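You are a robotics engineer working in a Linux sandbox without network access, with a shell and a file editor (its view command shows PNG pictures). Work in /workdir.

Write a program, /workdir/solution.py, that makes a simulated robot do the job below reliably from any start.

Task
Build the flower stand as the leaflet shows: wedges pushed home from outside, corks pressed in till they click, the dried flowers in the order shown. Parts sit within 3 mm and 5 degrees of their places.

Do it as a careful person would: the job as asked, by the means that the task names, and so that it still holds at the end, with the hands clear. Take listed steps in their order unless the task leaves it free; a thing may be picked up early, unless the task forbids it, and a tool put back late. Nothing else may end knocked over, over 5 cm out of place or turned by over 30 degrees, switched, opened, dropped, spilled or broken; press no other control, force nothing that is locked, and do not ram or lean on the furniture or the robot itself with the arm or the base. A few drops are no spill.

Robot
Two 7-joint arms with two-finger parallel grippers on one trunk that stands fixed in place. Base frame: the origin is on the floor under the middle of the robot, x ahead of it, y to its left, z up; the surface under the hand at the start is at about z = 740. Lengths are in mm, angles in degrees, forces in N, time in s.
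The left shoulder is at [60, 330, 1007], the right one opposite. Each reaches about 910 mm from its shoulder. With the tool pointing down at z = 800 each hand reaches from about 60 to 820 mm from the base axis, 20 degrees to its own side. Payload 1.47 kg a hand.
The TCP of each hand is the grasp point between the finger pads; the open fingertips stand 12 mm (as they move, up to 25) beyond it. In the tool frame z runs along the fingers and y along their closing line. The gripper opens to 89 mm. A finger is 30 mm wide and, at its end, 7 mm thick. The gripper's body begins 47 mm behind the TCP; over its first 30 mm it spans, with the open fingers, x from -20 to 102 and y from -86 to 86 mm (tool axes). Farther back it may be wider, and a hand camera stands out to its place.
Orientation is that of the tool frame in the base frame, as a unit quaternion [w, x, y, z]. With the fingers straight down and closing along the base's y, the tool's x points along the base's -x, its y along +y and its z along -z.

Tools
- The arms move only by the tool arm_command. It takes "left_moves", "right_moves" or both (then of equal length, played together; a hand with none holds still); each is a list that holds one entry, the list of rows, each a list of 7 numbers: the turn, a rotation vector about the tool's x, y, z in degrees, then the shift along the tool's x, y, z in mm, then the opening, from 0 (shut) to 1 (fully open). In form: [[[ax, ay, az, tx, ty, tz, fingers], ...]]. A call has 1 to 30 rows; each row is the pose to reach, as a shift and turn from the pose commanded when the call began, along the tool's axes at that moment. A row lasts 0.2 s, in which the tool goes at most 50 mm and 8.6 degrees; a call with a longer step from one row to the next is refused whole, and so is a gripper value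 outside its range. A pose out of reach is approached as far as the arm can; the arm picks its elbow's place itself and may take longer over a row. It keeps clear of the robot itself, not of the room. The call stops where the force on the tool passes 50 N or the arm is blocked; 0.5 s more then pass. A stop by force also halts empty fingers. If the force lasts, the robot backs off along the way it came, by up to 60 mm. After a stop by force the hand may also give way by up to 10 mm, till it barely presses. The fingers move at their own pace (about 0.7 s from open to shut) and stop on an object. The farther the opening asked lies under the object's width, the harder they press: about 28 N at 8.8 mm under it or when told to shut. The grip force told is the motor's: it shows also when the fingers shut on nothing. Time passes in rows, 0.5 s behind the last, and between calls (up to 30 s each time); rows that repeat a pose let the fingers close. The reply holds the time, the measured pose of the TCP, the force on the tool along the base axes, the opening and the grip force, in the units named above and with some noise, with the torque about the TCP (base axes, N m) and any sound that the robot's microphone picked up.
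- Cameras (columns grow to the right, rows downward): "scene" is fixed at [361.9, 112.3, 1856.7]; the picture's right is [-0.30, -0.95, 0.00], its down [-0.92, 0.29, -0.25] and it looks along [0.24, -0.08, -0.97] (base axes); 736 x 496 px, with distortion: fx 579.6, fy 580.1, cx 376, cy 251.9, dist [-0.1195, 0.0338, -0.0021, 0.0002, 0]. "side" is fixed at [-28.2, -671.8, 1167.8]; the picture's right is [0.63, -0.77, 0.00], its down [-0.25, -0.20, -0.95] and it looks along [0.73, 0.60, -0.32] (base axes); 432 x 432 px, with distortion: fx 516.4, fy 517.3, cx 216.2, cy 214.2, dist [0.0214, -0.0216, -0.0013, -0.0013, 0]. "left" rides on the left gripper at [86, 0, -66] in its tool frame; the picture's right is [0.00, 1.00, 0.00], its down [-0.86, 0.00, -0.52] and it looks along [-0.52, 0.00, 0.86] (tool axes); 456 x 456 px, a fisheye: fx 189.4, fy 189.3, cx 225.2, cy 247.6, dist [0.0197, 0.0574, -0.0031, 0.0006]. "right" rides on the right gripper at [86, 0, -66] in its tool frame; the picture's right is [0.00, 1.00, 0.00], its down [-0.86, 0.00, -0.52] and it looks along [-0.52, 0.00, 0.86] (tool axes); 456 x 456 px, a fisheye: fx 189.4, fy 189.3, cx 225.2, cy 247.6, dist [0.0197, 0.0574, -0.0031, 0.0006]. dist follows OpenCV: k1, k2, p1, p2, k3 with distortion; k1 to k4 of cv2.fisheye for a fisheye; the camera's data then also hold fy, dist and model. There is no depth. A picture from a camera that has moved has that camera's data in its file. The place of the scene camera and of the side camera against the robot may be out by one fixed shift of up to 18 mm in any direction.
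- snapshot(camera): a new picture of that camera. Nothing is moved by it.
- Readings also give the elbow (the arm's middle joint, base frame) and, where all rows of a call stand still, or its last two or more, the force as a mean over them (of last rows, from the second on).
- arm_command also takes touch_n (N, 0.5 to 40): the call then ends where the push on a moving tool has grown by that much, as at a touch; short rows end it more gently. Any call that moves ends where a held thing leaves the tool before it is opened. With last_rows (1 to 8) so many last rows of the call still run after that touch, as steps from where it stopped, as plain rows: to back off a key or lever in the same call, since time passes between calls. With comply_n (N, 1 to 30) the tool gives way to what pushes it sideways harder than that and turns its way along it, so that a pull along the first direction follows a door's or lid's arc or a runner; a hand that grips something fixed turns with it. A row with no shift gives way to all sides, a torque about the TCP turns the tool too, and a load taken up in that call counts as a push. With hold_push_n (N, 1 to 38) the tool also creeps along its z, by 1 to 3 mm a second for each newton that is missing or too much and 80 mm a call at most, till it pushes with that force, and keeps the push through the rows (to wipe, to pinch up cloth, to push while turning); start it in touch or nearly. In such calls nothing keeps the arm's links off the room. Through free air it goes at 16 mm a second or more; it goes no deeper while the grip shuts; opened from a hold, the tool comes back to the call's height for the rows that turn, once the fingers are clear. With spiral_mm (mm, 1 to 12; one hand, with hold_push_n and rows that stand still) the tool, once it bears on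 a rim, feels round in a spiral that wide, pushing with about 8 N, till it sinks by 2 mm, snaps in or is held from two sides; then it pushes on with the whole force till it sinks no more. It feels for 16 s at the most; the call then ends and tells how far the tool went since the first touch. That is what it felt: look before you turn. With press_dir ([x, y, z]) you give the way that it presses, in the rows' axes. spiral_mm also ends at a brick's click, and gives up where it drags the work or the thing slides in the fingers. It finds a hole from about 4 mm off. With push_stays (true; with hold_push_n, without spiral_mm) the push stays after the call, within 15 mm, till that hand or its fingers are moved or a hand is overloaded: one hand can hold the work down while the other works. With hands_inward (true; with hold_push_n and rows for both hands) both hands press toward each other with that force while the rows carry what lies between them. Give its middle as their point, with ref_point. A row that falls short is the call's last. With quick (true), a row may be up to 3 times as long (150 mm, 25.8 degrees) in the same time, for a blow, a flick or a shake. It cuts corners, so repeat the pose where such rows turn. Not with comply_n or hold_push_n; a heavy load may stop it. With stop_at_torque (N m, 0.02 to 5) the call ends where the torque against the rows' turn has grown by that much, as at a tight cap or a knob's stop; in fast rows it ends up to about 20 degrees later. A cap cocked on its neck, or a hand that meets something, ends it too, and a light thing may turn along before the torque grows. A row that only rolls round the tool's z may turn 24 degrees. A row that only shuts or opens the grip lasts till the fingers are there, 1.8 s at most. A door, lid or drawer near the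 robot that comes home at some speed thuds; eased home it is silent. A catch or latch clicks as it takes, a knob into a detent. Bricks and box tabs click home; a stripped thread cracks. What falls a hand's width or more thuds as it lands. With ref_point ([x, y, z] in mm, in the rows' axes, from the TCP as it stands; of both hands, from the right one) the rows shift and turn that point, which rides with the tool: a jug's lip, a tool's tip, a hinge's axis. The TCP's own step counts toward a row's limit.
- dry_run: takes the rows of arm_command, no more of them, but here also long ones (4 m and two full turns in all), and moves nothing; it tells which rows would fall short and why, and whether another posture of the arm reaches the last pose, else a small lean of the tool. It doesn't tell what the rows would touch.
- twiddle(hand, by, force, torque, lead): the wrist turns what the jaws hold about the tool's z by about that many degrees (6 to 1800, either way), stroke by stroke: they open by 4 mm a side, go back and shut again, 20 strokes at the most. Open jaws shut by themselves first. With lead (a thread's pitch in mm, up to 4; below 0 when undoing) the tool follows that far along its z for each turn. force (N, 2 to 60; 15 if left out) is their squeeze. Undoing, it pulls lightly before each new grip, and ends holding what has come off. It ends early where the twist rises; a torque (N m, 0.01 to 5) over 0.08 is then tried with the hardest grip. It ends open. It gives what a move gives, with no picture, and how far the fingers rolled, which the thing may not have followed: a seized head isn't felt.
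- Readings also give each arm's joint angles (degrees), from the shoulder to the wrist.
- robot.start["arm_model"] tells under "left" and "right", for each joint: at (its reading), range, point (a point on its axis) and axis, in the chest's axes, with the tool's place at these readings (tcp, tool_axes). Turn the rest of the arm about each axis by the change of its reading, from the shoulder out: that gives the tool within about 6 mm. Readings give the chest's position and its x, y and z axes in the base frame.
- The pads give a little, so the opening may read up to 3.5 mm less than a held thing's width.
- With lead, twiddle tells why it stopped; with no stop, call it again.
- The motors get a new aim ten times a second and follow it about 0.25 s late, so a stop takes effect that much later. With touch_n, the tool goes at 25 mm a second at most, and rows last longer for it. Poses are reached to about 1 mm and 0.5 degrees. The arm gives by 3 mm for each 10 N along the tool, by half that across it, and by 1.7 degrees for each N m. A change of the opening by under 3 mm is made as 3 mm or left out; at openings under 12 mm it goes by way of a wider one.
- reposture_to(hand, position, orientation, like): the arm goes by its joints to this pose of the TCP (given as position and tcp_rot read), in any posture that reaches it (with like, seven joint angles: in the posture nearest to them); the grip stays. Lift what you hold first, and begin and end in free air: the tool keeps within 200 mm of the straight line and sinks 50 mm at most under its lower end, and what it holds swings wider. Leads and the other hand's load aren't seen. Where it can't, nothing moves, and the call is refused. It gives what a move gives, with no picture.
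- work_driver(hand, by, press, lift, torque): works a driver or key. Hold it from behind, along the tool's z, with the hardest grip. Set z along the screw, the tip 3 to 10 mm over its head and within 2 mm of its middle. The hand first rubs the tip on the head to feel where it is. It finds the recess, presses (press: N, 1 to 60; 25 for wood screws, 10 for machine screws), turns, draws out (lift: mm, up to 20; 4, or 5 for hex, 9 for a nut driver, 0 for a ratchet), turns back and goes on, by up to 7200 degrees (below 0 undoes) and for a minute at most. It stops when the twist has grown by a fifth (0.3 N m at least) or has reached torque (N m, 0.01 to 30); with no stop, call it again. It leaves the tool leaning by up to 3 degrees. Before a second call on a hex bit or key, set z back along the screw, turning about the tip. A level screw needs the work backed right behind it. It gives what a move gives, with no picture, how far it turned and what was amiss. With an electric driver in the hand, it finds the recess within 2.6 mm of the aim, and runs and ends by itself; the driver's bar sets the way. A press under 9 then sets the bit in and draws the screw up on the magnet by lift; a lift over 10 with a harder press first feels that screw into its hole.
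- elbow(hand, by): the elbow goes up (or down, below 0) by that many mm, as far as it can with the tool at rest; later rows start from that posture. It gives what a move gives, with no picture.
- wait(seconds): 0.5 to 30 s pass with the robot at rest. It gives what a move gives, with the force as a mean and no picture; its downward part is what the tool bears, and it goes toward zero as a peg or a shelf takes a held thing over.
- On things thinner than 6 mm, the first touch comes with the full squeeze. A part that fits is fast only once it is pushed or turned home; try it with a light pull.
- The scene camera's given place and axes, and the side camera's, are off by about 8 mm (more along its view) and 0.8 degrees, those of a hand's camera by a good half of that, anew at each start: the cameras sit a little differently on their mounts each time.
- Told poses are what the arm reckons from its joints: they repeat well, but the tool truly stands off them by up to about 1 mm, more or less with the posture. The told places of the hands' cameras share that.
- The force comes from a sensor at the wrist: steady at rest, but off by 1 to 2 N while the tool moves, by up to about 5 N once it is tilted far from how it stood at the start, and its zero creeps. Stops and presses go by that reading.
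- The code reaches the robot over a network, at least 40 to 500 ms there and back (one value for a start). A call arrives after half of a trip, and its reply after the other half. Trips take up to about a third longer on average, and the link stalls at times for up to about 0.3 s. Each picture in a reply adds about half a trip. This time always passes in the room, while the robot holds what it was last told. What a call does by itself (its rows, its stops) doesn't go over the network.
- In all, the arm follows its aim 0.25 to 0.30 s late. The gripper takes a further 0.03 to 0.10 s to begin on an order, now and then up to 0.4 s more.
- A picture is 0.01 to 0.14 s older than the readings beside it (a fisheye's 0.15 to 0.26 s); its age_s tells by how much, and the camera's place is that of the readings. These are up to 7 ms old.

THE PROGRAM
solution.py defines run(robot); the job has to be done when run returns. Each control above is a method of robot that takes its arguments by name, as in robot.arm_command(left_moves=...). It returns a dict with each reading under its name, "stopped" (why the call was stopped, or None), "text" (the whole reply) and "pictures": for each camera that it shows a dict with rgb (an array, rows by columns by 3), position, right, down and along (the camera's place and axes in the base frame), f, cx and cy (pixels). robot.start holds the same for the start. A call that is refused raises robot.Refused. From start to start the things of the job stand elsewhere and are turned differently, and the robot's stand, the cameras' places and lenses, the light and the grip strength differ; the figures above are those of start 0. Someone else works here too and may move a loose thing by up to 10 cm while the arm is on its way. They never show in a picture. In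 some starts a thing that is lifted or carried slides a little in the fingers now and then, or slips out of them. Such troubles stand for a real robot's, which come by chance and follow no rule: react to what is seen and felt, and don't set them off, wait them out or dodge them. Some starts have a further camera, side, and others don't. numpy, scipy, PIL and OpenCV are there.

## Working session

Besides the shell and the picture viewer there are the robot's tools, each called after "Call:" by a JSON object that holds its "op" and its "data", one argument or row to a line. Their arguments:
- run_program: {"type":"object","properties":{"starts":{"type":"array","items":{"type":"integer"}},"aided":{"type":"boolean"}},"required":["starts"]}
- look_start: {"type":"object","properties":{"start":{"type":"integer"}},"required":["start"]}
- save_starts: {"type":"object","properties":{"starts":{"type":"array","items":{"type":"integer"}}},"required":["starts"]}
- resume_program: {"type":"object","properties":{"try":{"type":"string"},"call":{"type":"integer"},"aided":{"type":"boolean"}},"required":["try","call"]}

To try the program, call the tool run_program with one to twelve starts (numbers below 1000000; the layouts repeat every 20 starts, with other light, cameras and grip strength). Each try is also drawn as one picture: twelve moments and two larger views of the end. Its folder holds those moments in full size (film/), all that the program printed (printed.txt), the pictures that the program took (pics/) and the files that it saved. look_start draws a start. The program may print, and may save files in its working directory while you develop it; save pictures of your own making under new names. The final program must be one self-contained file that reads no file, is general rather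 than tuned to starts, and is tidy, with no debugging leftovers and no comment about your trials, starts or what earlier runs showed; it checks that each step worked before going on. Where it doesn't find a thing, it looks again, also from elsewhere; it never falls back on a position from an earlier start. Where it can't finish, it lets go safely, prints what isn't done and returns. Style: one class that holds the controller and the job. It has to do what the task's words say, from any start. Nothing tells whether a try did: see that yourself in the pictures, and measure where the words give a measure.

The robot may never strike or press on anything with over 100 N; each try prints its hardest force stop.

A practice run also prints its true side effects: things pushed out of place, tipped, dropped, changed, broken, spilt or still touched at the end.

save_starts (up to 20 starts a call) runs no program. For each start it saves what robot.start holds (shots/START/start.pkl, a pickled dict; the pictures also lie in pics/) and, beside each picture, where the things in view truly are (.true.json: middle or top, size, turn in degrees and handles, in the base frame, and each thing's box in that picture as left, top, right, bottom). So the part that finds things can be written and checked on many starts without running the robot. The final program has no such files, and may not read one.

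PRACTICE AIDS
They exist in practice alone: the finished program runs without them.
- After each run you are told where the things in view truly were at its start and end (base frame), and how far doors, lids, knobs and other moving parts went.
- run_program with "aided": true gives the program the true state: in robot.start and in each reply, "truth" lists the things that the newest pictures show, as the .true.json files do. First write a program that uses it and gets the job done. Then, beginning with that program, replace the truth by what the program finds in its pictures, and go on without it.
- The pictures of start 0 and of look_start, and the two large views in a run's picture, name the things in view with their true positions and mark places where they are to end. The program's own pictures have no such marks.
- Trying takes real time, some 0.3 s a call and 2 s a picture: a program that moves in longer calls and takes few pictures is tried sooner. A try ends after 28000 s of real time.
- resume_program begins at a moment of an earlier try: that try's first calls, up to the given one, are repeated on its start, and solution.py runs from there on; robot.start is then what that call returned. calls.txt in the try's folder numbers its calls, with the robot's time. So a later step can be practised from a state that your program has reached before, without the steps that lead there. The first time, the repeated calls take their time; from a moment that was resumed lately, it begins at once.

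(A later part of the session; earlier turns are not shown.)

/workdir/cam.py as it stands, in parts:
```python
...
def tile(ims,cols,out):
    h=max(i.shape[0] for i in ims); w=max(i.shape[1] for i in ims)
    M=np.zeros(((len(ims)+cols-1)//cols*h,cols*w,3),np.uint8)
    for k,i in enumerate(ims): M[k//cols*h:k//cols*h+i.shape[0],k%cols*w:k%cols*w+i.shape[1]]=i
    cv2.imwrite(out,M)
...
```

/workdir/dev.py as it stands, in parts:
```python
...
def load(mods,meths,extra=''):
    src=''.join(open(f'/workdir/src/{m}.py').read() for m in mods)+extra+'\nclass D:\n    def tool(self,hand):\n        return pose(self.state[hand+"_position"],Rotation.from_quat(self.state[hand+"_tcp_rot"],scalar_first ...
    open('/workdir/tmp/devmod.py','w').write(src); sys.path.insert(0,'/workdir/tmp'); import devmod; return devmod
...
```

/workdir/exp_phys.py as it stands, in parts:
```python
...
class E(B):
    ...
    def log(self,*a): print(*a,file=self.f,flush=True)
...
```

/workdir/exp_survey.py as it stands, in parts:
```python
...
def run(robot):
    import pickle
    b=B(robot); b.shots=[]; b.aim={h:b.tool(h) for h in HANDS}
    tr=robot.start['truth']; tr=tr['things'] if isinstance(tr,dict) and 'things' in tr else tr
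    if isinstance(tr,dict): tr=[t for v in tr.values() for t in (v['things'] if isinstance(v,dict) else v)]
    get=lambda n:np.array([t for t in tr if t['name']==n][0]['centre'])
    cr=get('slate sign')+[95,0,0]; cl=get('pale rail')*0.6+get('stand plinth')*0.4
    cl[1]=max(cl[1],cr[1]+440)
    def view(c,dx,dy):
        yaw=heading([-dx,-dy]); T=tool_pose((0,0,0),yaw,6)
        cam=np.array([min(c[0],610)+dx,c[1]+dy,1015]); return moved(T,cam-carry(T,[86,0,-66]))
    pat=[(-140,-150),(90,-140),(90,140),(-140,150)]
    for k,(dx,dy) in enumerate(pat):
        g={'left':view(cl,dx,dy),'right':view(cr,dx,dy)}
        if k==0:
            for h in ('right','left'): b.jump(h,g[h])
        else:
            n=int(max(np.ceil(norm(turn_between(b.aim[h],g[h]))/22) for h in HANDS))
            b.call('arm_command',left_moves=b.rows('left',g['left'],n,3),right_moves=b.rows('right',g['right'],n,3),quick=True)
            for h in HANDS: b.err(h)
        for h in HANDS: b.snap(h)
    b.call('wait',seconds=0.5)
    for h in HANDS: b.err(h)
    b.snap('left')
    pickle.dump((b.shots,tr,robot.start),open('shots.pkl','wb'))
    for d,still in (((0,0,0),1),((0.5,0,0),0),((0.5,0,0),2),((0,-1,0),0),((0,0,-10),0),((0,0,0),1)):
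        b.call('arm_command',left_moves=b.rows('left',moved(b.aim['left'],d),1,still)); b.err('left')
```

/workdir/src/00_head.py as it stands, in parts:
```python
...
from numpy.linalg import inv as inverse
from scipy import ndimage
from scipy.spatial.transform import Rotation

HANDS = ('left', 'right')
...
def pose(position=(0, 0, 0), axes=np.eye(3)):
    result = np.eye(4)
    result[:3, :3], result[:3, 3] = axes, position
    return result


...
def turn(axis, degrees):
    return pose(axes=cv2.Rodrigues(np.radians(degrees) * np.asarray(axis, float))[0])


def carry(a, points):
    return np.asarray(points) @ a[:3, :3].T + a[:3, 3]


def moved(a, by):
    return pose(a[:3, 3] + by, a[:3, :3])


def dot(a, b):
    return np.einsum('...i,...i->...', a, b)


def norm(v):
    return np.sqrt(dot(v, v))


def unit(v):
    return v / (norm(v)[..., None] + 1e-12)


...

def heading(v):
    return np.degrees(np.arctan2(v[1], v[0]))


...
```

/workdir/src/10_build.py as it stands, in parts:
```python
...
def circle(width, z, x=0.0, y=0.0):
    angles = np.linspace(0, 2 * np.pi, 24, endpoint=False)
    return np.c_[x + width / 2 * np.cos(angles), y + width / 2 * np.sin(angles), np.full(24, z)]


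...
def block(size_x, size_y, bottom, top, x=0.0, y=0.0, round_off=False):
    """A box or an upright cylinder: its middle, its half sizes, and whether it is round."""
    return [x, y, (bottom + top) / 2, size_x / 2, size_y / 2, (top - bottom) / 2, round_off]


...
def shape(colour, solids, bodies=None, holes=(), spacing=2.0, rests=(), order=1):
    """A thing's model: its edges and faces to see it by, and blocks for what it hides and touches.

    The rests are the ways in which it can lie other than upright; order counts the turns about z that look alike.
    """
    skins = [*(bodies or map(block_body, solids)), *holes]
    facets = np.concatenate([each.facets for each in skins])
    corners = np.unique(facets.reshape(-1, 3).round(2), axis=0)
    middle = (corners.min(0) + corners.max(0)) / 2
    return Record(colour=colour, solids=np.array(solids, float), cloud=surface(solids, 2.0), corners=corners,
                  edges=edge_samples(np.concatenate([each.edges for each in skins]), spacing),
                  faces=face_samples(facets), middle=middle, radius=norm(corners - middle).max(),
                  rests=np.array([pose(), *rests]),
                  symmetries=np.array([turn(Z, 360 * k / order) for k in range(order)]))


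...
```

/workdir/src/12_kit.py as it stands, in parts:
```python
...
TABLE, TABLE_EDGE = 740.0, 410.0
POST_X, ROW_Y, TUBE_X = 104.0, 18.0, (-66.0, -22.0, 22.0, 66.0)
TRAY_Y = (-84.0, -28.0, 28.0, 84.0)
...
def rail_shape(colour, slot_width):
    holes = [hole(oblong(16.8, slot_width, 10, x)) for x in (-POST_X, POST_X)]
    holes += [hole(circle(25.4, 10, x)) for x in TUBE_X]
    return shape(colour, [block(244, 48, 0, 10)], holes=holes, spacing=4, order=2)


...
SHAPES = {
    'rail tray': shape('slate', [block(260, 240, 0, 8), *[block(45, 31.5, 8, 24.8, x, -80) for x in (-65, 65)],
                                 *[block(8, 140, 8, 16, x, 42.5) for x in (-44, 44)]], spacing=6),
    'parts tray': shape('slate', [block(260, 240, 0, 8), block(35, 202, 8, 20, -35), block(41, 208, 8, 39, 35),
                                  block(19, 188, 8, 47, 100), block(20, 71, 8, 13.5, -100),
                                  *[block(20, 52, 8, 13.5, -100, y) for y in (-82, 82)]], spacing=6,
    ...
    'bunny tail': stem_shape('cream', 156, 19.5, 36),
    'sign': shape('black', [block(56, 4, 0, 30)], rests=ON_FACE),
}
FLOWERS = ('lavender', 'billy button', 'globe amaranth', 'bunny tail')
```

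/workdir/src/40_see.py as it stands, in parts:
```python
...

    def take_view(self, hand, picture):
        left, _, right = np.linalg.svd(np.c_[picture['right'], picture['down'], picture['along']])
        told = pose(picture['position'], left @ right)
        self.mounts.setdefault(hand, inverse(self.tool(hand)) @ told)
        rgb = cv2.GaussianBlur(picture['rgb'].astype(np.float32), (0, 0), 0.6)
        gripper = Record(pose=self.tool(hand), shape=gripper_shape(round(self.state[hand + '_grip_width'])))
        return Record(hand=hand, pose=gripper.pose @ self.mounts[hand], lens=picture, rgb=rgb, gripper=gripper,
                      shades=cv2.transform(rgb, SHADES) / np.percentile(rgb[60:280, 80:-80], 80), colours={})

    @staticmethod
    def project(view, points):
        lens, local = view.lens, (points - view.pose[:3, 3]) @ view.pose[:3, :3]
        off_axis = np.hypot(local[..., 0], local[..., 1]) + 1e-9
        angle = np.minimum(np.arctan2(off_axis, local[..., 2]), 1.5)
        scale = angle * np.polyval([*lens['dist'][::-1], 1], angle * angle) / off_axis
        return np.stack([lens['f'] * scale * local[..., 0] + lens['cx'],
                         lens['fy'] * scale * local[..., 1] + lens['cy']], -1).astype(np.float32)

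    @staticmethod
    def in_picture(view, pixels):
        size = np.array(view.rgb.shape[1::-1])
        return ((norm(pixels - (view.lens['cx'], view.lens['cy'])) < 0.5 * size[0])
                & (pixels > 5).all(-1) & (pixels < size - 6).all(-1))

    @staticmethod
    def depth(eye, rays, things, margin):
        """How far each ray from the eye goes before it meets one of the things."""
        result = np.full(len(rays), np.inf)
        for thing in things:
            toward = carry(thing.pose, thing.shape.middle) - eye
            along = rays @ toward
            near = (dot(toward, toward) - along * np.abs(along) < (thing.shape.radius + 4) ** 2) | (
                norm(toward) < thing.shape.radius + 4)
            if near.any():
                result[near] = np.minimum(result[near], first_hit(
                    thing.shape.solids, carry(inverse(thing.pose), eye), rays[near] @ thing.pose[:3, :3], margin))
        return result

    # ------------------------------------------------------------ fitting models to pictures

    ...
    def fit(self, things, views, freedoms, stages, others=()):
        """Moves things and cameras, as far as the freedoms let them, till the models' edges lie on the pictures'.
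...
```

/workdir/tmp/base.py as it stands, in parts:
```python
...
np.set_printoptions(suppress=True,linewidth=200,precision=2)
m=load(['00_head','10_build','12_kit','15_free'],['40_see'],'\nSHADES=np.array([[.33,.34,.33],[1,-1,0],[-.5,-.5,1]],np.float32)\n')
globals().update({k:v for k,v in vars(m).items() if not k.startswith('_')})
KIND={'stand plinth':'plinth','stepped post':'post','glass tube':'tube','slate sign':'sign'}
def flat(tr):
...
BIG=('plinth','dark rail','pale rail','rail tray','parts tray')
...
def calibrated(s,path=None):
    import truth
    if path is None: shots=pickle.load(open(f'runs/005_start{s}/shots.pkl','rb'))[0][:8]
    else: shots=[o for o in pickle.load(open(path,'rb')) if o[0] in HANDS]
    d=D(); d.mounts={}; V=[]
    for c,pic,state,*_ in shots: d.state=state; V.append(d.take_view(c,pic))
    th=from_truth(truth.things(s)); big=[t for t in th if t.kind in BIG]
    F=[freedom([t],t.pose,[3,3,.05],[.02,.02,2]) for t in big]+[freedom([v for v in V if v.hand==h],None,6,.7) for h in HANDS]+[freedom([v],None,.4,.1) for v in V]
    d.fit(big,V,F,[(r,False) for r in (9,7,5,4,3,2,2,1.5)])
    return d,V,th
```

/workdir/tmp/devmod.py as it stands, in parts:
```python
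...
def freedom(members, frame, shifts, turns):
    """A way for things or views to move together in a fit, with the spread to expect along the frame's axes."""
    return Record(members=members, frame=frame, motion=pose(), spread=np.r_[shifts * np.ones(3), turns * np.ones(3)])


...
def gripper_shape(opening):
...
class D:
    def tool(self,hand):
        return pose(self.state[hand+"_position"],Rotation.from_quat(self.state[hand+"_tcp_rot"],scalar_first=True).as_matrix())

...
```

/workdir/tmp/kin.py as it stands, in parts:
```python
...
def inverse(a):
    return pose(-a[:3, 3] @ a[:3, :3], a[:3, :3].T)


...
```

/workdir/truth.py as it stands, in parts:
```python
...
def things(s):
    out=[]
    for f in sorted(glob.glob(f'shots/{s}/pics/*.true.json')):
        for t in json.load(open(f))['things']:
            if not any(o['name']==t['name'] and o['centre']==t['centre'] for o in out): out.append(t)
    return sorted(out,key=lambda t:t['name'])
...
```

View /workdir/tmp/a.png

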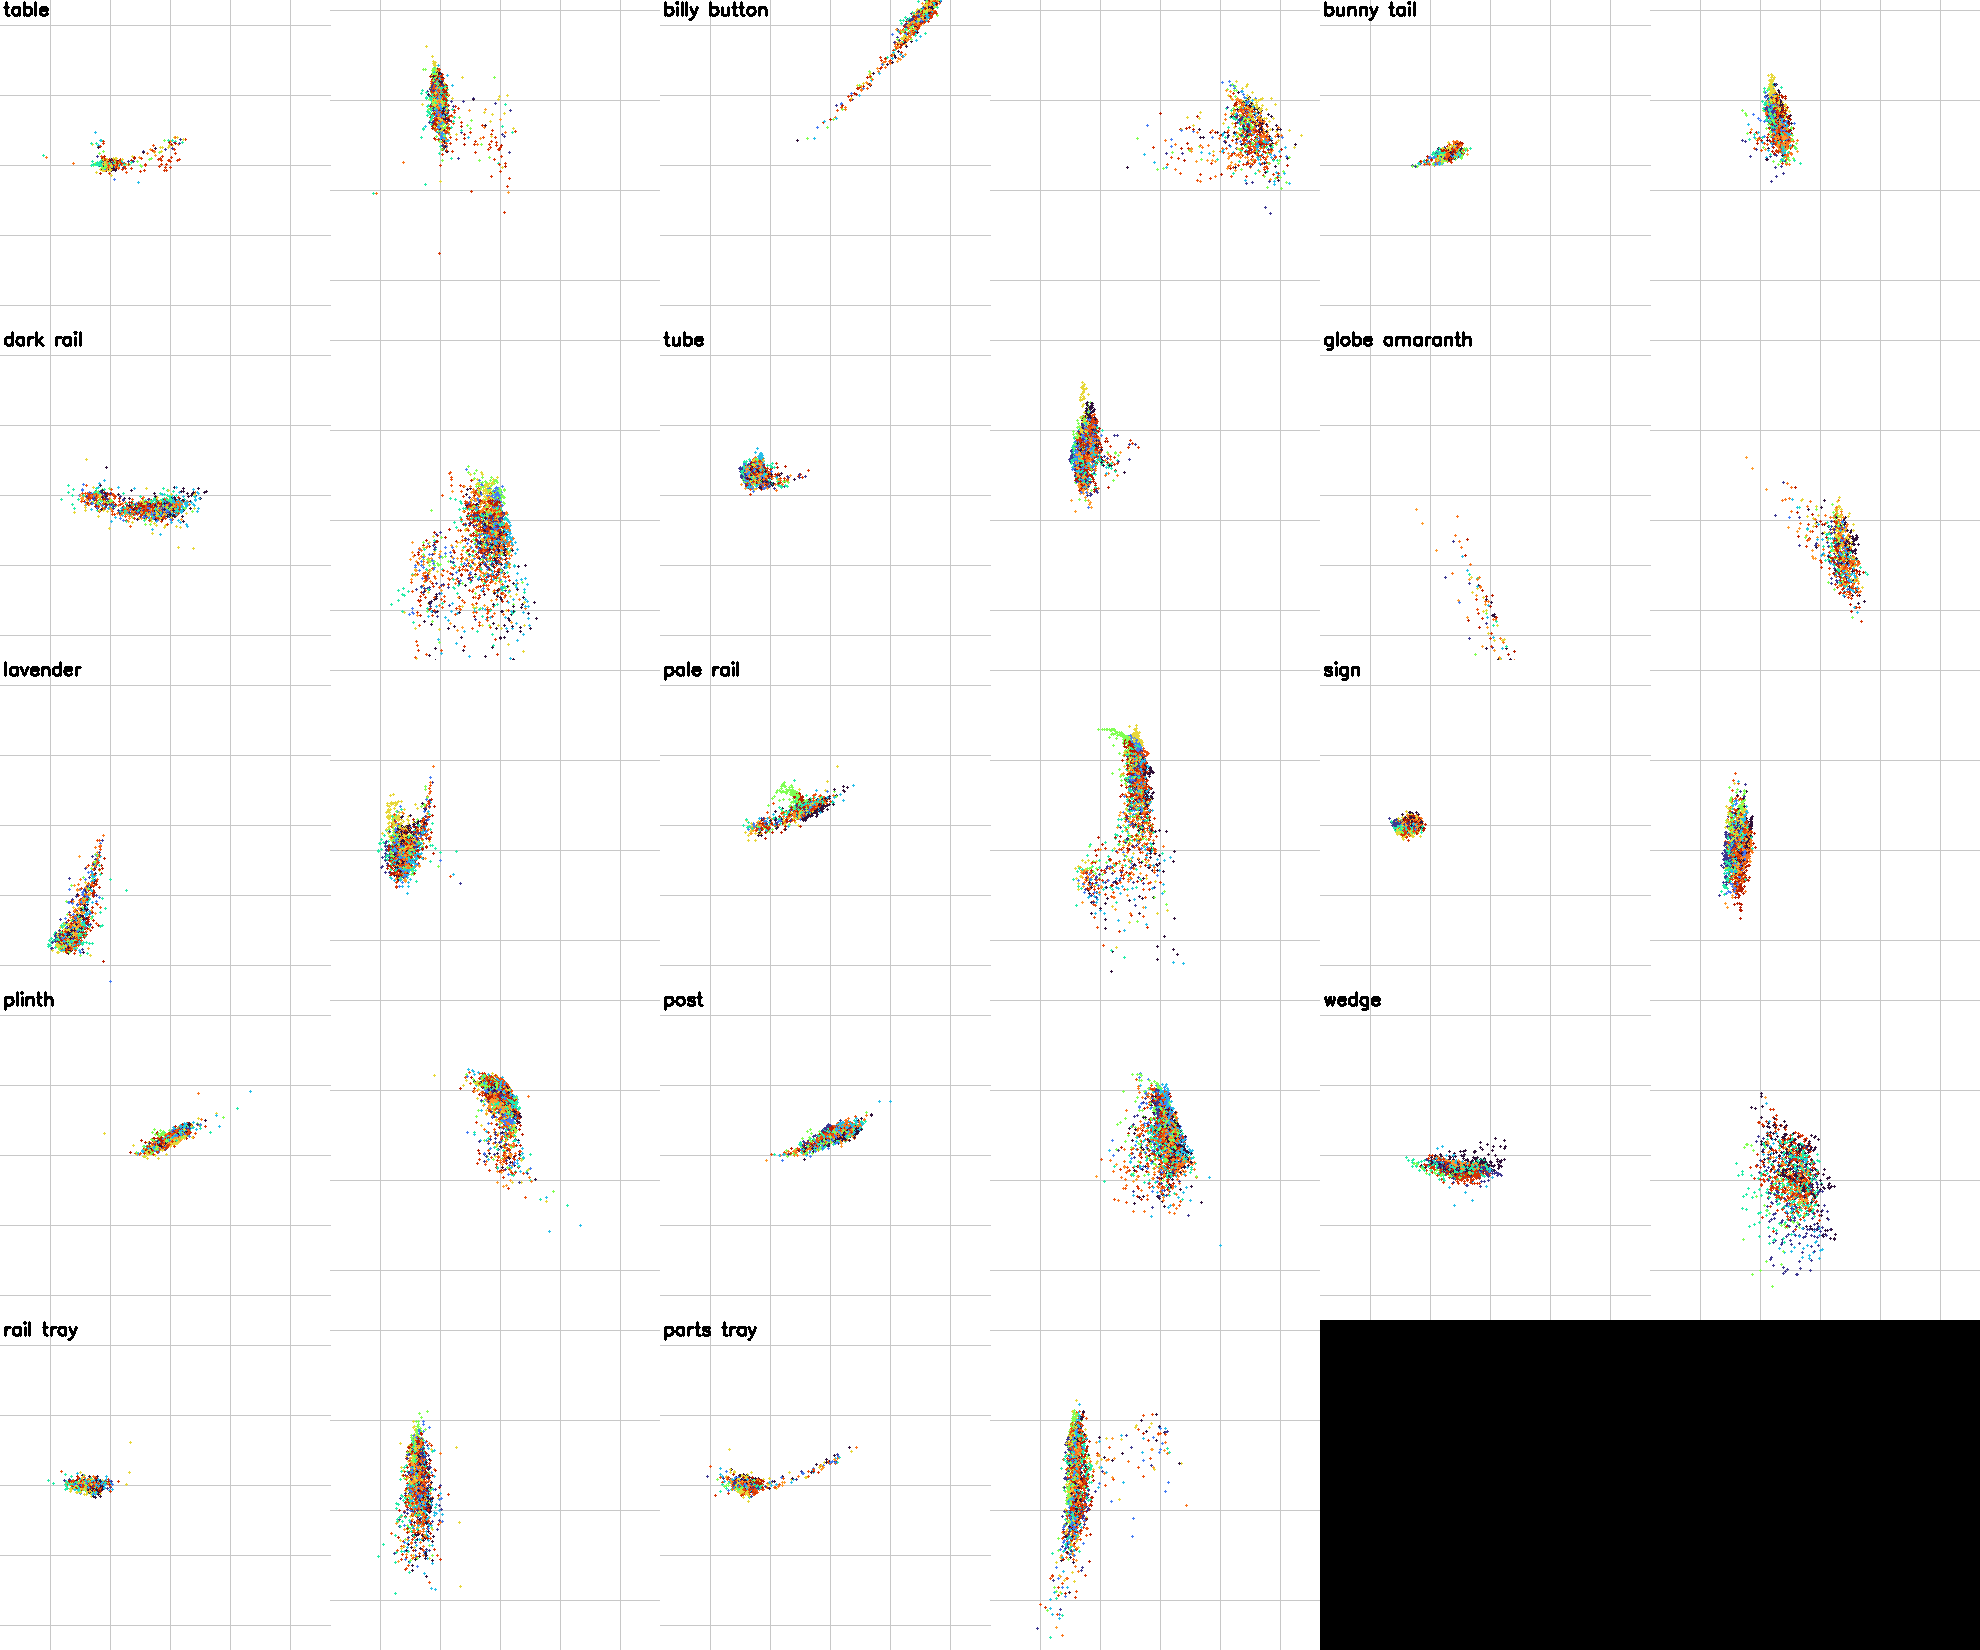

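```bash
cd /workdir; cat > src/14_tint.py <<'E'


# ---------------------------------------------------------------- colours

SHADES = np.array([[0.33, 0.34, 0.33], [1, -1, 0], [-0.5, -0.5, 1]], np.float32)
TINTS = np.array([[1, 0, -1], [-0.5, 1, -0.5], [0, 1, 0]], np.float32)


def above(limit, softness, warm=0.0, green=0.0, light=0.0):
    """A soft bound on a pixel's tints, which are logarithms measured against the table's colour."""
    return np.array([warm, green, light, -limit], np.float32) / softness


def below(limit, softness, **tints):
    return -above(limit, softness, **tints)


COLOURS = {
    'oak': [above(0.17, 0.07, warm=1), above(-0.025, 0.015, green=1, warm=-0.06), below(0.2, 0.04, green=1)],
    'walnut': [above(0.09, 0.05, warm=1), below(-0.017, 0.012, green=1, warm=-0.04), above(-0.18, 0.04, green=1),
               below(-0.1, 0.2, light=1)],
    'glass': [above(0.028, 0.015, green=1), above(0.035, 0.015, green=1, warm=-0.2), below(0.2, 0.04, green=1)],
    'slate': [below(-0.075, 0.04, warm=1, light=0.03), below(0.035, 0.015, green=1), above(-0.06, 0.02, green=1)],
    'purple': [below(-0.13, 0.05, green=1), below(0.1, 0.1, warm=1)],
    'yellow': [above(0.22, 0.06, green=1), above(0.5, 0.1, warm=1)],
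    'crimson': [below(-0.2, 0.06, green=1), above(0.25, 0.1, warm=1)],
    'cream': [above(0.018, 0.01, green=1), above(0.01, 0.04, warm=1), below(0.3, 0.05, warm=1)],
}
E
python3 - <<'E'
s=open('/workdir/src/12_kit.py').read()
s=s.replace("shape('black', [block(56","shape('slate', [block(56")
s=s.replace("""FLOWERS = (""","""FLAT_THINGS = ('rail tray', 'parts tray', 'plinth')
FLOWERS = (""")
s=s.replace("holes=holes, spacing=4, order=2)","holes=holes, spacing=4, order=2)")
open('/workdir/src/12_kit.py','w').write(s)
s=open('/workdir/src/00_head.py').read()
s=s.replace("from scipy import ndimage\n","from scipy.spatial import cKDTree\n")
s=s.replace('''def carry(a, points):
    return np.asarray(points) @ a[:3, :3].T + a[:3, 3]
''','''def carry(a, points):
    return np.asarray(points) @ a[:3, :3].T + a[:3, 3]


def carry_all(poses, points):
    return points @ poses[:, :3, :3].transpose(0, 2, 1) + poses[:, None, :3, 3]


def motions(shifts, turns):
    """A stack of poses from rows of shifts and of rotation vectors."""
    result = np.tile(np.eye(4), (len(shifts), 1, 1))
    result[:, :3, :3], result[:, :3, 3] = Rotation.from_rotvec(turns, degrees=True).as_matrix(), shifts
    return result


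def about(point, motion):
    return pose(point) @ motion @ pose(-np.asarray(point))
''')
s=s.replace('''def heading(v):''','''def tip_onto(a, b):
    """The shortest turn that takes direction a to direction b."""
    axis = np.cross(a, b)
    return turn(unit(axis), np.degrees(np.arctan2(norm(axis), a @ b)))


def heading(v):''')
open('/workdir/src/00_head.py','w').write(s)
s=open('/workdir/src/40_see.py').read()
a=s.index("    def take_view"); b=s.index("    @staticmethod\n    def in_picture")
s=s[:a]+'''    def take_view(self, hand, picture):
        """A hand camera's picture, with the camera's pose as the calibrated mount gives it."""
        left, _, right = np.linalg.svd(np.c_[picture['right'], picture['down'], picture['along']])
        self.mounts.setdefault(hand, inverse(self.tool(hand)) @ pose(picture['position'], left @ right))
        rgb = cv2.GaussianBlur(picture['rgb'].astype(np.float32), (0, 0), 0.6)
        gripper = Record(pose=self.tool(hand), shape=gripper_shape(round(self.state[hand + '_grip_width'])))
        view = Record(hand=hand, pose=gripper.pose @ self.mounts[hand], lens=picture, rgb=rgb, gripper=gripper,
                      shades=cv2.transform(rgb, SHADES) / np.percentile(rgb[60:280, 80:-80], 80), colours={})
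        if hand not in self.rays:
            self.rays[hand] = self.pixel_rays(view)
        return view

    def pixel_rays(self, view):
        """The rays of every second pixel in the camera's axes; they are zero outside the picture's circle."""
        lens, (rows, columns) = view.lens, view.rgb.shape[:2]
        pixels = np.stack(np.meshgrid(np.arange(0.5, columns, 2), np.arange(0.5, rows, 2)), -1)
        flat = (pixels - (lens['cx'], lens['cy'])) / (lens['f'], lens['fy'])
        angles = np.linspace(0, 1.5, 300)
        angle = np.interp(norm(flat), angles * np.polyval([*lens['dist'][::-1], 1], angles ** 2), angles)[..., None]
        rays = np.concatenate([unit(flat) * np.sin(angle), np.cos(angle)], -1)
        return (rays * self.in_picture(view, pixels)[..., None]).astype(np.float32)

    @staticmethod
    def project(view, points):
        lens, camera = view.lens, view.pose.astype(points.dtype)
        local = (points - camera[:3, 3]) @ camera[:3, :3]
        off_axis = np.sqrt(local[..., 0] ** 2 + local[..., 1] ** 2) + 1e-6
        angle = np.minimum(np.arctan2(off_axis, local[..., 2]), 1.5)
        (k1, k2, k3, k4), square = map(float, lens['dist']), angle * angle
        scale = angle * (1 + square * (k1 + square * (k2 + square * (k3 + square * k4)))) / off_axis
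        return np.stack([lens['f'] * scale * local[..., 0] + lens['cx'],
                         lens['fy'] * scale * local[..., 1] + lens['cy']], -1).astype(np.float32)

'''+s[b:]
s=s.replace('''            near = (dot(toward, toward) - along * np.abs(along) < (thing.shape.radius + 4) ** 2) | (
                norm(toward) < thing.shape.radius + 4)
''','''            gap = toward @ toward - (thing.shape.radius + 4) ** 2
            near = gap < np.maximum(along, 0) ** 2
''')
s=s.replace('''    # ------------------------------------------------------------ fitting''','''    def balance_white(self, hand, views):
        """Takes the commonest bright colour that the camera saw on the table for neutral."""
        ground = np.stack(np.meshgrid(np.arange(430.0, 830, 8), np.arange(-600.0, 600, 8), TABLE), -1).reshape(-1, 3)
        colours = []
        for view in views:
            pixels = self.project(view, ground)
            column, row = pixels[self.in_picture(view, pixels) & (pixels[:, 1] < 290)].astype(int).T
            colours.append(view.rgb[row, column] + 1)
        colours = np.concatenate(colours)
        colours = colours[(colours[:, 1] > np.percentile(colours[:, 1], 40)) & (colours.max(1) < 250)]
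        tints = np.log(colours) @ TINTS[:2].T
        alike = np.ones(len(tints), bool)
        for _ in range(4):
            alike = (np.abs(tints - np.median(tints[alike], 0)) < (0.1, 0.03)).all(1)
        self.whites[hand] = np.median(colours[alike], 0).astype(np.float32)

    def colour_map(self, view, colour):
        """How much each pixel speaks for (1) or against (-1) that colour."""
        if not view.colours:
            smooth = cv2.GaussianBlur(view.rgb, (0, 0), 0.7) / self.whites[view.hand]
            view.tints = cv2.transform(np.log(smooth + 0.03), TINTS)
        if colour not in view.colours:
            bounds = cv2.split(cv2.transform(view.tints, np.array(COLOURS[colour])))
            view.colours[colour] = np.clip(np.minimum.reduce(bounds), -1, 1)
        return view.colours[colour]

    # ------------------------------------------------------------ fitting''')
s=s.replace('''    @staticmethod
    def edge_slopes''','''    @staticmethod
    def agreement(samples, things):
        """The share of the things' edges that the pictures bear out."""
        samples = [edges for edges in samples if any(edges.thing is thing for thing in things)]
        borne = sum(edges.trust @ (edges.clear * np.exp(-edges.offset ** 2)) for edges in samples)
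        return borne / (sum(edges.trust.sum() for edges in samples) + 5)

    @staticmethod
    def edge_slopes''')
open('/workdir/src/40_see.py','w').write(s)
E
cat > src/45_find.py <<'E'

    # ------------------------------------------------------------ searching pictures for things

    def cover(self, view, things, afresh=True):
        """Marks in the view how far away known things are, and which colour they account for."""
        eye, rays = view.pose[:3, 3], (self.rays[view.hand] @ view.pose[:3, :3].T).reshape(-1, 3)
        if afresh:
            to_table = (TABLE - eye[2]) / np.minimum(rays[:, 2], -1e-3)
            view.range = np.where(rays.any(1), self.depth(eye, rays, [view.gripper], 2.0), 0)
            beyond = eye[0] + to_table * rays[:, 0] < TABLE_EDGE
            view.accounted = {colour: beyond & (colour in ('oak', 'walnut', 'slate', 'cream')) for colour in COLOURS}
        for thing in things:
            depth = self.depth(eye, rays, [thing], 2.0)
            view.range = np.minimum(view.range, depth + 4)
            view.accounted[thing.shape.colour] |= depth < np.inf

    def votes(self, view, colour, points):
        """Whether the view shows that colour at the points (1) or not (-1), and whether it can see them at all."""
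        rows, columns = view.rgb.shape[:2]
        pixels = self.project(view, points) + 0.5
        column = np.clip(pixels[..., 0], 0, columns - 1).astype(np.int32)
        row = np.clip(pixels[..., 1], 0, rows - 1).astype(np.int32)
        coarse = (row >> 1) * self.rays[view.hand].shape[1] + (column >> 1)
        seen = view.range[coarse] > norm(points - view.pose[:3, 3].astype(points.dtype))
        vote = self.colour_map(view, colour)[row, column]
        return np.where(seen & ~(view.accounted[colour][coarse] & (vote > 0)), vote, 0), seen

    def silhouette(self, model, poses, views, step=1):
        """For each pose, how much more of the thing's area shows its colour than not, and how much of it counts."""
        poses, (gain, counted) = poses.astype(np.float32), np.zeros((2, len(poses)))
        points = carry_all(poses, model.faces.points[::step].astype(np.float32))
        normals = step * model.faces.normals[::step].astype(np.float32) @ poses[:, :3, :3].transpose(0, 2, 1)
        for view in views:
            areas = np.maximum(dot(normals, unit(view.pose[:3, 3].astype(np.float32) - points)), 0)
            vote, seen = self.votes(view, model.colour, points)
            gain += dot(areas, vote - 0.1 * ~seen)
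            counted += dot(areas, np.abs(vote))
        return gain, counted

    def coloured_points(self, colour, views, points):
        """Those of the points at which the views agree on that colour."""
        votes = np.array([self.votes(view, colour, points)[0] for view in views])
        return points[votes.sum(0) > 0.5 * np.abs(votes).sum(0) + min(0.8, 0.3 * len(views))]

    def best_views(self, views, point, count):
        """The nearest views that have the point in the picture."""
        views = [view for view in views if self.in_picture(view, self.project(view, point))]
        return sorted(views, key=lambda view: norm(view.pose[:3, 3] - point))[:count]

    def guess_poses(self, kind, seeds, count):
        """Random poses at rest that put some point of the thing on one of the seeds."""
        model, random = SHAPES[kind], self.random
        poses = motions(np.zeros((count, 3)), np.outer(random.uniform(0, 360, count), Z)) @ random.choice(model.rests, count)
        anchors = model.middle + 0.8 * (random.choice(model.faces.points, count) - model.middle)
        poses[:, :3, 3] = random.choice(seeds, count) - dot(poses[:, :3, :3], anchors[:, None])
        lowest = carry_all(poses, model.corners)[..., 2].min(1)
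        levels = np.array([TABLE] if kind in FLAT_THINGS else LEVELS)
        level = levels[np.abs(lowest[:, None] - levels).argmin(1)]
        poses[:, 2, 3] += np.where((lowest < level + 10) | (kind in FLAT_THINGS), level - lowest, 0)
        return poses

    def climb(self, kind, poses, views, sizes):
        """Improves each pose by random steps of falling size, for the thing's silhouette to match the views."""
        model, trials = SHAPES[kind], 20
        for size in sizes:
            steps = self.random.normal(size=(len(poses), trials, 6)) * self.random.random((len(poses), trials, 1))
            steps[:, :trials if kind in FLAT_THINGS else trials // 2, 2:5] = steps[:, 0] = 0
            steps = size * model.span * steps.reshape(-1, 6)
            tried = np.repeat(poses, trials, 0)
            middles = carry_all(tried, model.middle[None])[:, 0]
            tried[:, :3, 3] -= middles
            tried = motions(middles + steps[:, :3], steps[:, 3:] * 80 / model.span) @ tried
            tried[:, 2, 3] += np.maximum(0, TABLE - carry_all(tried, model.corners)[..., 2].min(1))
            gains = self.silhouette(model, tried, views, 2 if size > 0.1 else 1)[0].reshape(-1, trials)
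            poses = tried[np.arange(len(poses)) * trials + gains.argmax(1)]
        order = np.argsort(-gains.max(1))
        return poses[order], gains.max(1)[order]

    @staticmethod
    def distinct(model, poses):
        """The poses without those that are much like an earlier one."""
        kept = []
        for place in poses:
            corners = carry_all(place @ model.symmetries, model.corners)
            if all(norm(corners - carry(other, model.corners)).max(1).min() > 0.5 * model.span for other in kept):
                kept.append(place)
        return np.array(kept)

    @staticmethod
    def at_rest(kind, place):
        """The pose of rest on a level surface that is near this pose, if there is one."""
        model = SHAPES[kind]
        ups = (model.rests[:, None] @ model.symmetries)[..., 2, :3].reshape(-1, 3)
        if len(model.symmetries) > 2:
            ups = (model.rests @ turn(Z, 180 - heading(place[2])))[:, 2, :3]
        up = ups[np.argmax(ups @ place[2, :3])]
        if up @ place[2, :3] > np.cos(np.radians(6 + 150 / model.span)):
            place = about(carry(place, model.middle), tip_onto(place[:3, :3] @ up, Z)) @ place
            gaps = np.array(LEVELS) - carry(place, model.corners)[:, 2].min()
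            if np.abs(gaps).min() < 5:
                return moved(place, Z * gaps[np.abs(gaps).argmin()])
        return None

    def try_pose(self, kind, place, level, views, others, loose=1.0):
        """Fits a thing to the views from this pose, level or free to tilt, and scores how well it then agrees."""
        thing = Record(kind=kind, shape=SHAPES[kind], pose=place, level=level)
        frame = pose(carry(place, thing.shape.middle))
        shifts, turns = ((3, 3, 0.2), (0.05, 0.05, 6)) if level else (3, 6)
        free = freedom([thing], frame, loose * np.array(shifts), loose * np.array(turns))
        samples = self.fit([thing], views, [free], GLASS_STAGES if kind == 'tube' else STAGES, others)
        gain, counted = self.silhouette(thing.shape, thing.pose[None], views)
        thing.fill, thing.edges = gain[0] / (counted[0] + 30), self.agreement(samples, [thing])
        thing.score = thing.edges + 0.3 * thing.fill + 0.04 * level
        return thing

    def best_fit(self, kind, seeds, views, others):
        """The pose in which a thing of that kind best accounts for the coloured points."""
        model = SHAPES[kind]
        poses = self.guess_poses(kind, seeds, 700)
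        poses = poses[np.argsort(-self.silhouette(model, poses, views, 3)[0])[:8]]
        poses, _ = self.climb(kind, poses, views, (0.35, 0.25, 0.2, 0.15))
        flips = [turn(Z, 90), turn(Z, 180), turn(Z, 270)] if kind in FLAT_THINGS else [turn(a, 180) for a in (X, Y, Z)]
        poses = self.distinct(model, [*poses[:4], *[poses[0] @ about(model.middle, flip) for flip in flips]])
        poses, gains = self.climb(kind, poses, views, (0.25, 0.15, 0.1, 0.07, 0.05))
        fits = []
        for place in self.distinct(model, poses[gains >= gains[0] - 0.25 * abs(gains[0])]):
            if kind not in FLAT_THINGS:
                fits.append(self.try_pose(kind, place, False, views, others))
                place = self.at_rest(kind, fits[-1].pose)
            if place is not None:
                fits.append(self.try_pose(kind, place, True, views, others))
        return max(fits, key=lambda thing: thing.score)

    def search(self, kind, count, views, known, points):
        """Looks among the points for so many things of a kind that are none of the known things."""
        model, found = SHAPES[kind], []
        seeds = self.coloured_points(model.colour, views, points)
        for _ in range(count + 4):
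            if len(found) == count or len(seeds) < 2:
                break
            crowd = cKDTree(seeds).query_ball_point(seeds, model.span, return_length=True)
            middle = seeds[np.argmax(crowd * np.interp(seeds[:, 0], (800, 880), (1, 0.2)))]
            near = norm(seeds - middle) < 1.2 * model.span
            chosen = self.best_views(views, middle.astype(float), 10 if kind in FLAT_THINGS else 6)
            thing = self.best_fit(kind, seeds[near], chosen, [*known, *found])
            self.log('search', kind, len(seeds), near.sum(), carry(thing.pose, model.middle).round(1), 'fill %.2f edges %.2f' % (thing.fill, thing.edges), thing.level)  #DBG
            if thing.fill > 0.45 and thing.edges > self.least_agreement:
                found.append(thing)
                for view in views:
                    self.cover(view, [thing], afresh=False)
                seeds = self.coloured_points(model.colour, views, seeds)
            else:
                seeds = seeds[~near]
        return found
E
python3 - <<'E'
s=open('/workdir/src/10_build.py').read()
s=s.replace("""    middle = (corners.min(0) + corners.max(0)) / 2
""","""    middle = (corners.min(0) + corners.max(0)) / 2
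    span = norm(corners - middle).max()
""").replace("middle=middle, radius=norm(corners - middle).max(),","middle=middle, span=span, radius=span,")
open('/workdir/src/10_build.py','w').write(s)
s=open('/workdir/src/12_kit.py').read()
s=s.replace("POST_X, ROW_Y","LEVELS = (TABLE, TABLE + 8, TABLE + 16)\nPOST_X, ROW_Y",1)
open('/workdir/src/12_kit.py','w').write(s)
s=open('/workdir/src/14_tint.py').read()
s+='''
STAGES = [(5, True), (3, True), (3, False), (2, False), (1.5, False)]
GLASS_STAGES = [(5, True), (4, True), (3, True), (2, True)]
'''
open('/workdir/src/14_tint.py','w').write(s)
s=open('/workdir/tmp/base.py').read()
s=s.replace("""load(['00_head','10_build','12_kit','15_free'],['40_see'],'\\nSHADES=np.array([[.33,.34,.33],[1,-1,0],[-.5,-.5,1]],np.float32)\\n')""","load(['00_head','10_build','12_kit','14_tint','15_free'],['40_see','45_find'])")
s=s.replace("d=D(); d.mounts={};","d=D(); d.mounts={}; d.rays={}; d.whites={}; d.random=np.random.default_rng(0); d.log=lambda *a:d.lines.append(' '.join(map(str,a))); d.lines=[]; d.least_agreement=.2;")
s=s.replace("    th=from_truth","    for h in HANDS:\n        if any(v.hand==h for v in V): d.balance_white(h,[v for v in V if v.hand==h])\n    th=from_truth")
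open('/workdir/tmp/base.py','w').write(s)
E
cat > tmp/det.py <<'E'
exec(open('tmp/base.py').read())
def mesh(step,zs): return np.stack(np.meshgrid(np.arange(415,885,step),np.arange(-650,560,step),zs),-1).reshape(-1,3).astype(np.float32)
for s in map(int,sys.argv[1:]):
    d,V,th=calibrated(s); known=[t for t in th if t.kind in BIG]; t0=time.time()
    for v in V: d.cover(v,known)
    line=f'{s} cover {time.time()-t0:.1f}'
    for kind,n,zs in (('post',2,[748,760,790,820]),('cork',4,[755,765]),('wedge',2,[743,750,758]),('tube',4,[752,765,790,820])):
        t0=time.time(); f=d.search(kind,n,V,known,mesh(4 if kind=='wedge' else 6,zs)); known+=f; line+=f'\n  {kind} {len(f)} {time.time()-t0:.1f}s'
        for o in f:
            c=carry(o.pose,o.shape.middle); T=[t for t in th if t.kind==kind]; tilt=np.degrees(np.arccos(np.clip(o.pose[2,2],-1,1)))
            if T:
                t=min(T,key=lambda t:norm(c-t.t['centre'])); line+=f" | {(c-t.t['centre']).round(1)} t{tilt:.0f}/{t.t['tilt']}"+(f" y{(heading(o.pose[:,0])-t.t['yaw']+90)%180-90:.0f}" if kind!='tube' else '')
            else: line+=f' | {c.round()} t{tilt:.0f}'
            line+=f" {'L' if o.level else 'F'} {o.fill:.2f} {o.edges:.2f}"
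    print(line); print(*[l for l in d.lines if float(l.split('fill ')[1].split()[0])<=.45 or float(l.split('edges ')[1].split()[0])<=.2],sep='\n')
E
python3 -c "import sys; sys.path.insert(0,'.'); exec(open('tmp/det.py').read())" 0 3 12 16
```

```text
0 cover 0.6
  post 2 0.4s | [ 131.3 -250.6  -17. ] t90/0 y-43 L 0.95 0.33 | [-0.1  0.2  0. ] t0/0 y-1 L 0.96 0.58
  cork 4 1.0s | [ 603. -400.  751.] t0 L 0.89 0.61 | [ 562. -139.  751.] t0 L 0.93 0.56 | [ 657. -412.  750.] t31 F 0.87 0.39 | [ 568. -241.  761.] t18 F 0.90 0.52
  wedge 1 0.2s | [ 0.5 -0.   0. ] t0/0 y0 L 0.56 0.50
  tube 4 0.8s | [0.3 0.4 0.5] t90/90 L 0.87 0.79 | [ 0.3 -0.3  5.7] t179/0 F 0.86 0.71 | [0.4 0.2 4.2] t178/0 F 0.79 0.68 | [0.6 0.5 0.7] t90/90 F 0.72 0.72
search cork 175 38 [606.5 276.2 766.5] fill 0.90 edges 0.19 True
3 cover 0.6
  post 2 0.5s | [-0.2 -0.5  0. ] t0/0 y1 L 0.92 0.52 | [-0.3  0.1  0. ] t0/0 y0 L 0.90 0.49
  cork 4 1.5s | [ 599. -405.  759.] t0 L 0.90 0.59 | [ 609. -234.  750.] t0 L 0.95 0.33 | [ 566. -454.  760.] t4 F 0.87 0.69 | [ 886. -198.  769.] t68 L 0.82 0.25
  wedge 0 0.1s
  tube 4 0.7s | [-0.1 -0.5  6.1] t180/0 F 0.88 0.78 | [ 0.1 -0.3  6.3] t180/0 F 0.89 0.78 | [-0.1 -0.5  0. ] t0/0 L 0.74 0.68 | [ 0.2  0.2 -0. ] t0/0 L 0.71 0.75
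search cork 159 46 [ 885.4 -373.2  761.1] fill 0.93 edges 0.14 True
search cork 113 46 [ 871.4 -341.   765.8] fill 0.92 edges 0.20 False
12 cover 0.6
  post 2 0.5s | [-1.   0.1  0. ] t77/78 y-1 F 0.97 0.62 | [-1.2  0.2  0.1] t90/90 y71 L 0.99 0.60
  cork 4 0.9s | [ 521. -259.  759.] t0 L 0.95 0.61 | [ 590. -479.  759.] t0 L 0.86 0.57 | [ 451. -272.  758.] t180 L 0.79 0.35 | [ 565. -399.  760.] t2 F 0.87 0.74
  wedge 0 0.1s
  tube 4 0.7s | [-0.6 -0.9 -0.5] t90/90 L 0.79 0.81 | [-0.8 -0.2  0.3] t72/71 L 0.72 0.61 | [-0.1 -0.3  0. ] t0/0 L 0.80 0.62 | [-0.4 -0.1  0. ] t0/0 L 0.79 0.66

16 cover 0.6
  post 2 0.5s | [0.1 0.2 0. ] t0/0 y1 L 0.87 0.56 | [ 0.5 -0.4  0. ] t0/0 y-2 L 0.89 0.55
  cork 4 0.8s | [ 527. -193.  759.] t0 L 0.93 0.61 | [ 532. -272.  759.] t0 L 0.86 0.55 | [ 545. -136.  750.] t0 L 0.97 0.41 | [ 457. -319.  757.] t154 F 0.72 0.34
  wedge 1 0.6s | [-1.7  5.4 -4. ] t90/20 y-3 L 0.59 0.30
  tube 4 0.7s | [-0.5  0.1 -0.4] t90/90 L 0.92 0.82 | [-1.2  0.1 -0.4] t90/90 L 0.92 0.85 | [ 0.1 -0.1  0.1] t0/0 L 0.81 0.65 | [-0.3 -0.6  4.6] t180/0 F 0.55 0.72
search wedge 17 17 [ 457.  -173.   750.4] fill 0.20 edges 0.37 False
```

```bash
cd /workdir; cat > tmp/ev.py <<'E'
exec(open('tmp/base.py').read())
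ims=[]
for s,i in ((3,1),(12,7),(16,7),(14,1)):
    d,V,th=calibrated(s); v=V[i]; c=d.project(v,carry([t for t in th if t.kind=='parts tray'][0].pose,[-70,0,10])).astype(int)
    crop=lambda im:cv2.resize(cv2.getRectSubPix(im,(200,150),tuple(map(float,c))),None,fx=2.45,fy=2.45,interpolation=cv2.INTER_CUBIC)
    ims.append(crop(v.lens['rgb'][...,::-1].copy()))
    for a in (('walnut','glass','slate'),('oak','cream','purple')): ims.append(crop(np.uint8(np.stack([d.colour_map(v,k) for k in a[::-1]],-1)*127+128)))
    ims.append(crop(np.uint8(np.clip(np.stack([v.tints[...,1]*900+128]*3,-1),0,255))))
tile(ims,4,'tmp/a.png')
E
python3 -c "import sys; sys.path.insert(0,'.'); exec(open('tmp/ev.py').read())"
```

```text
(no output)
```

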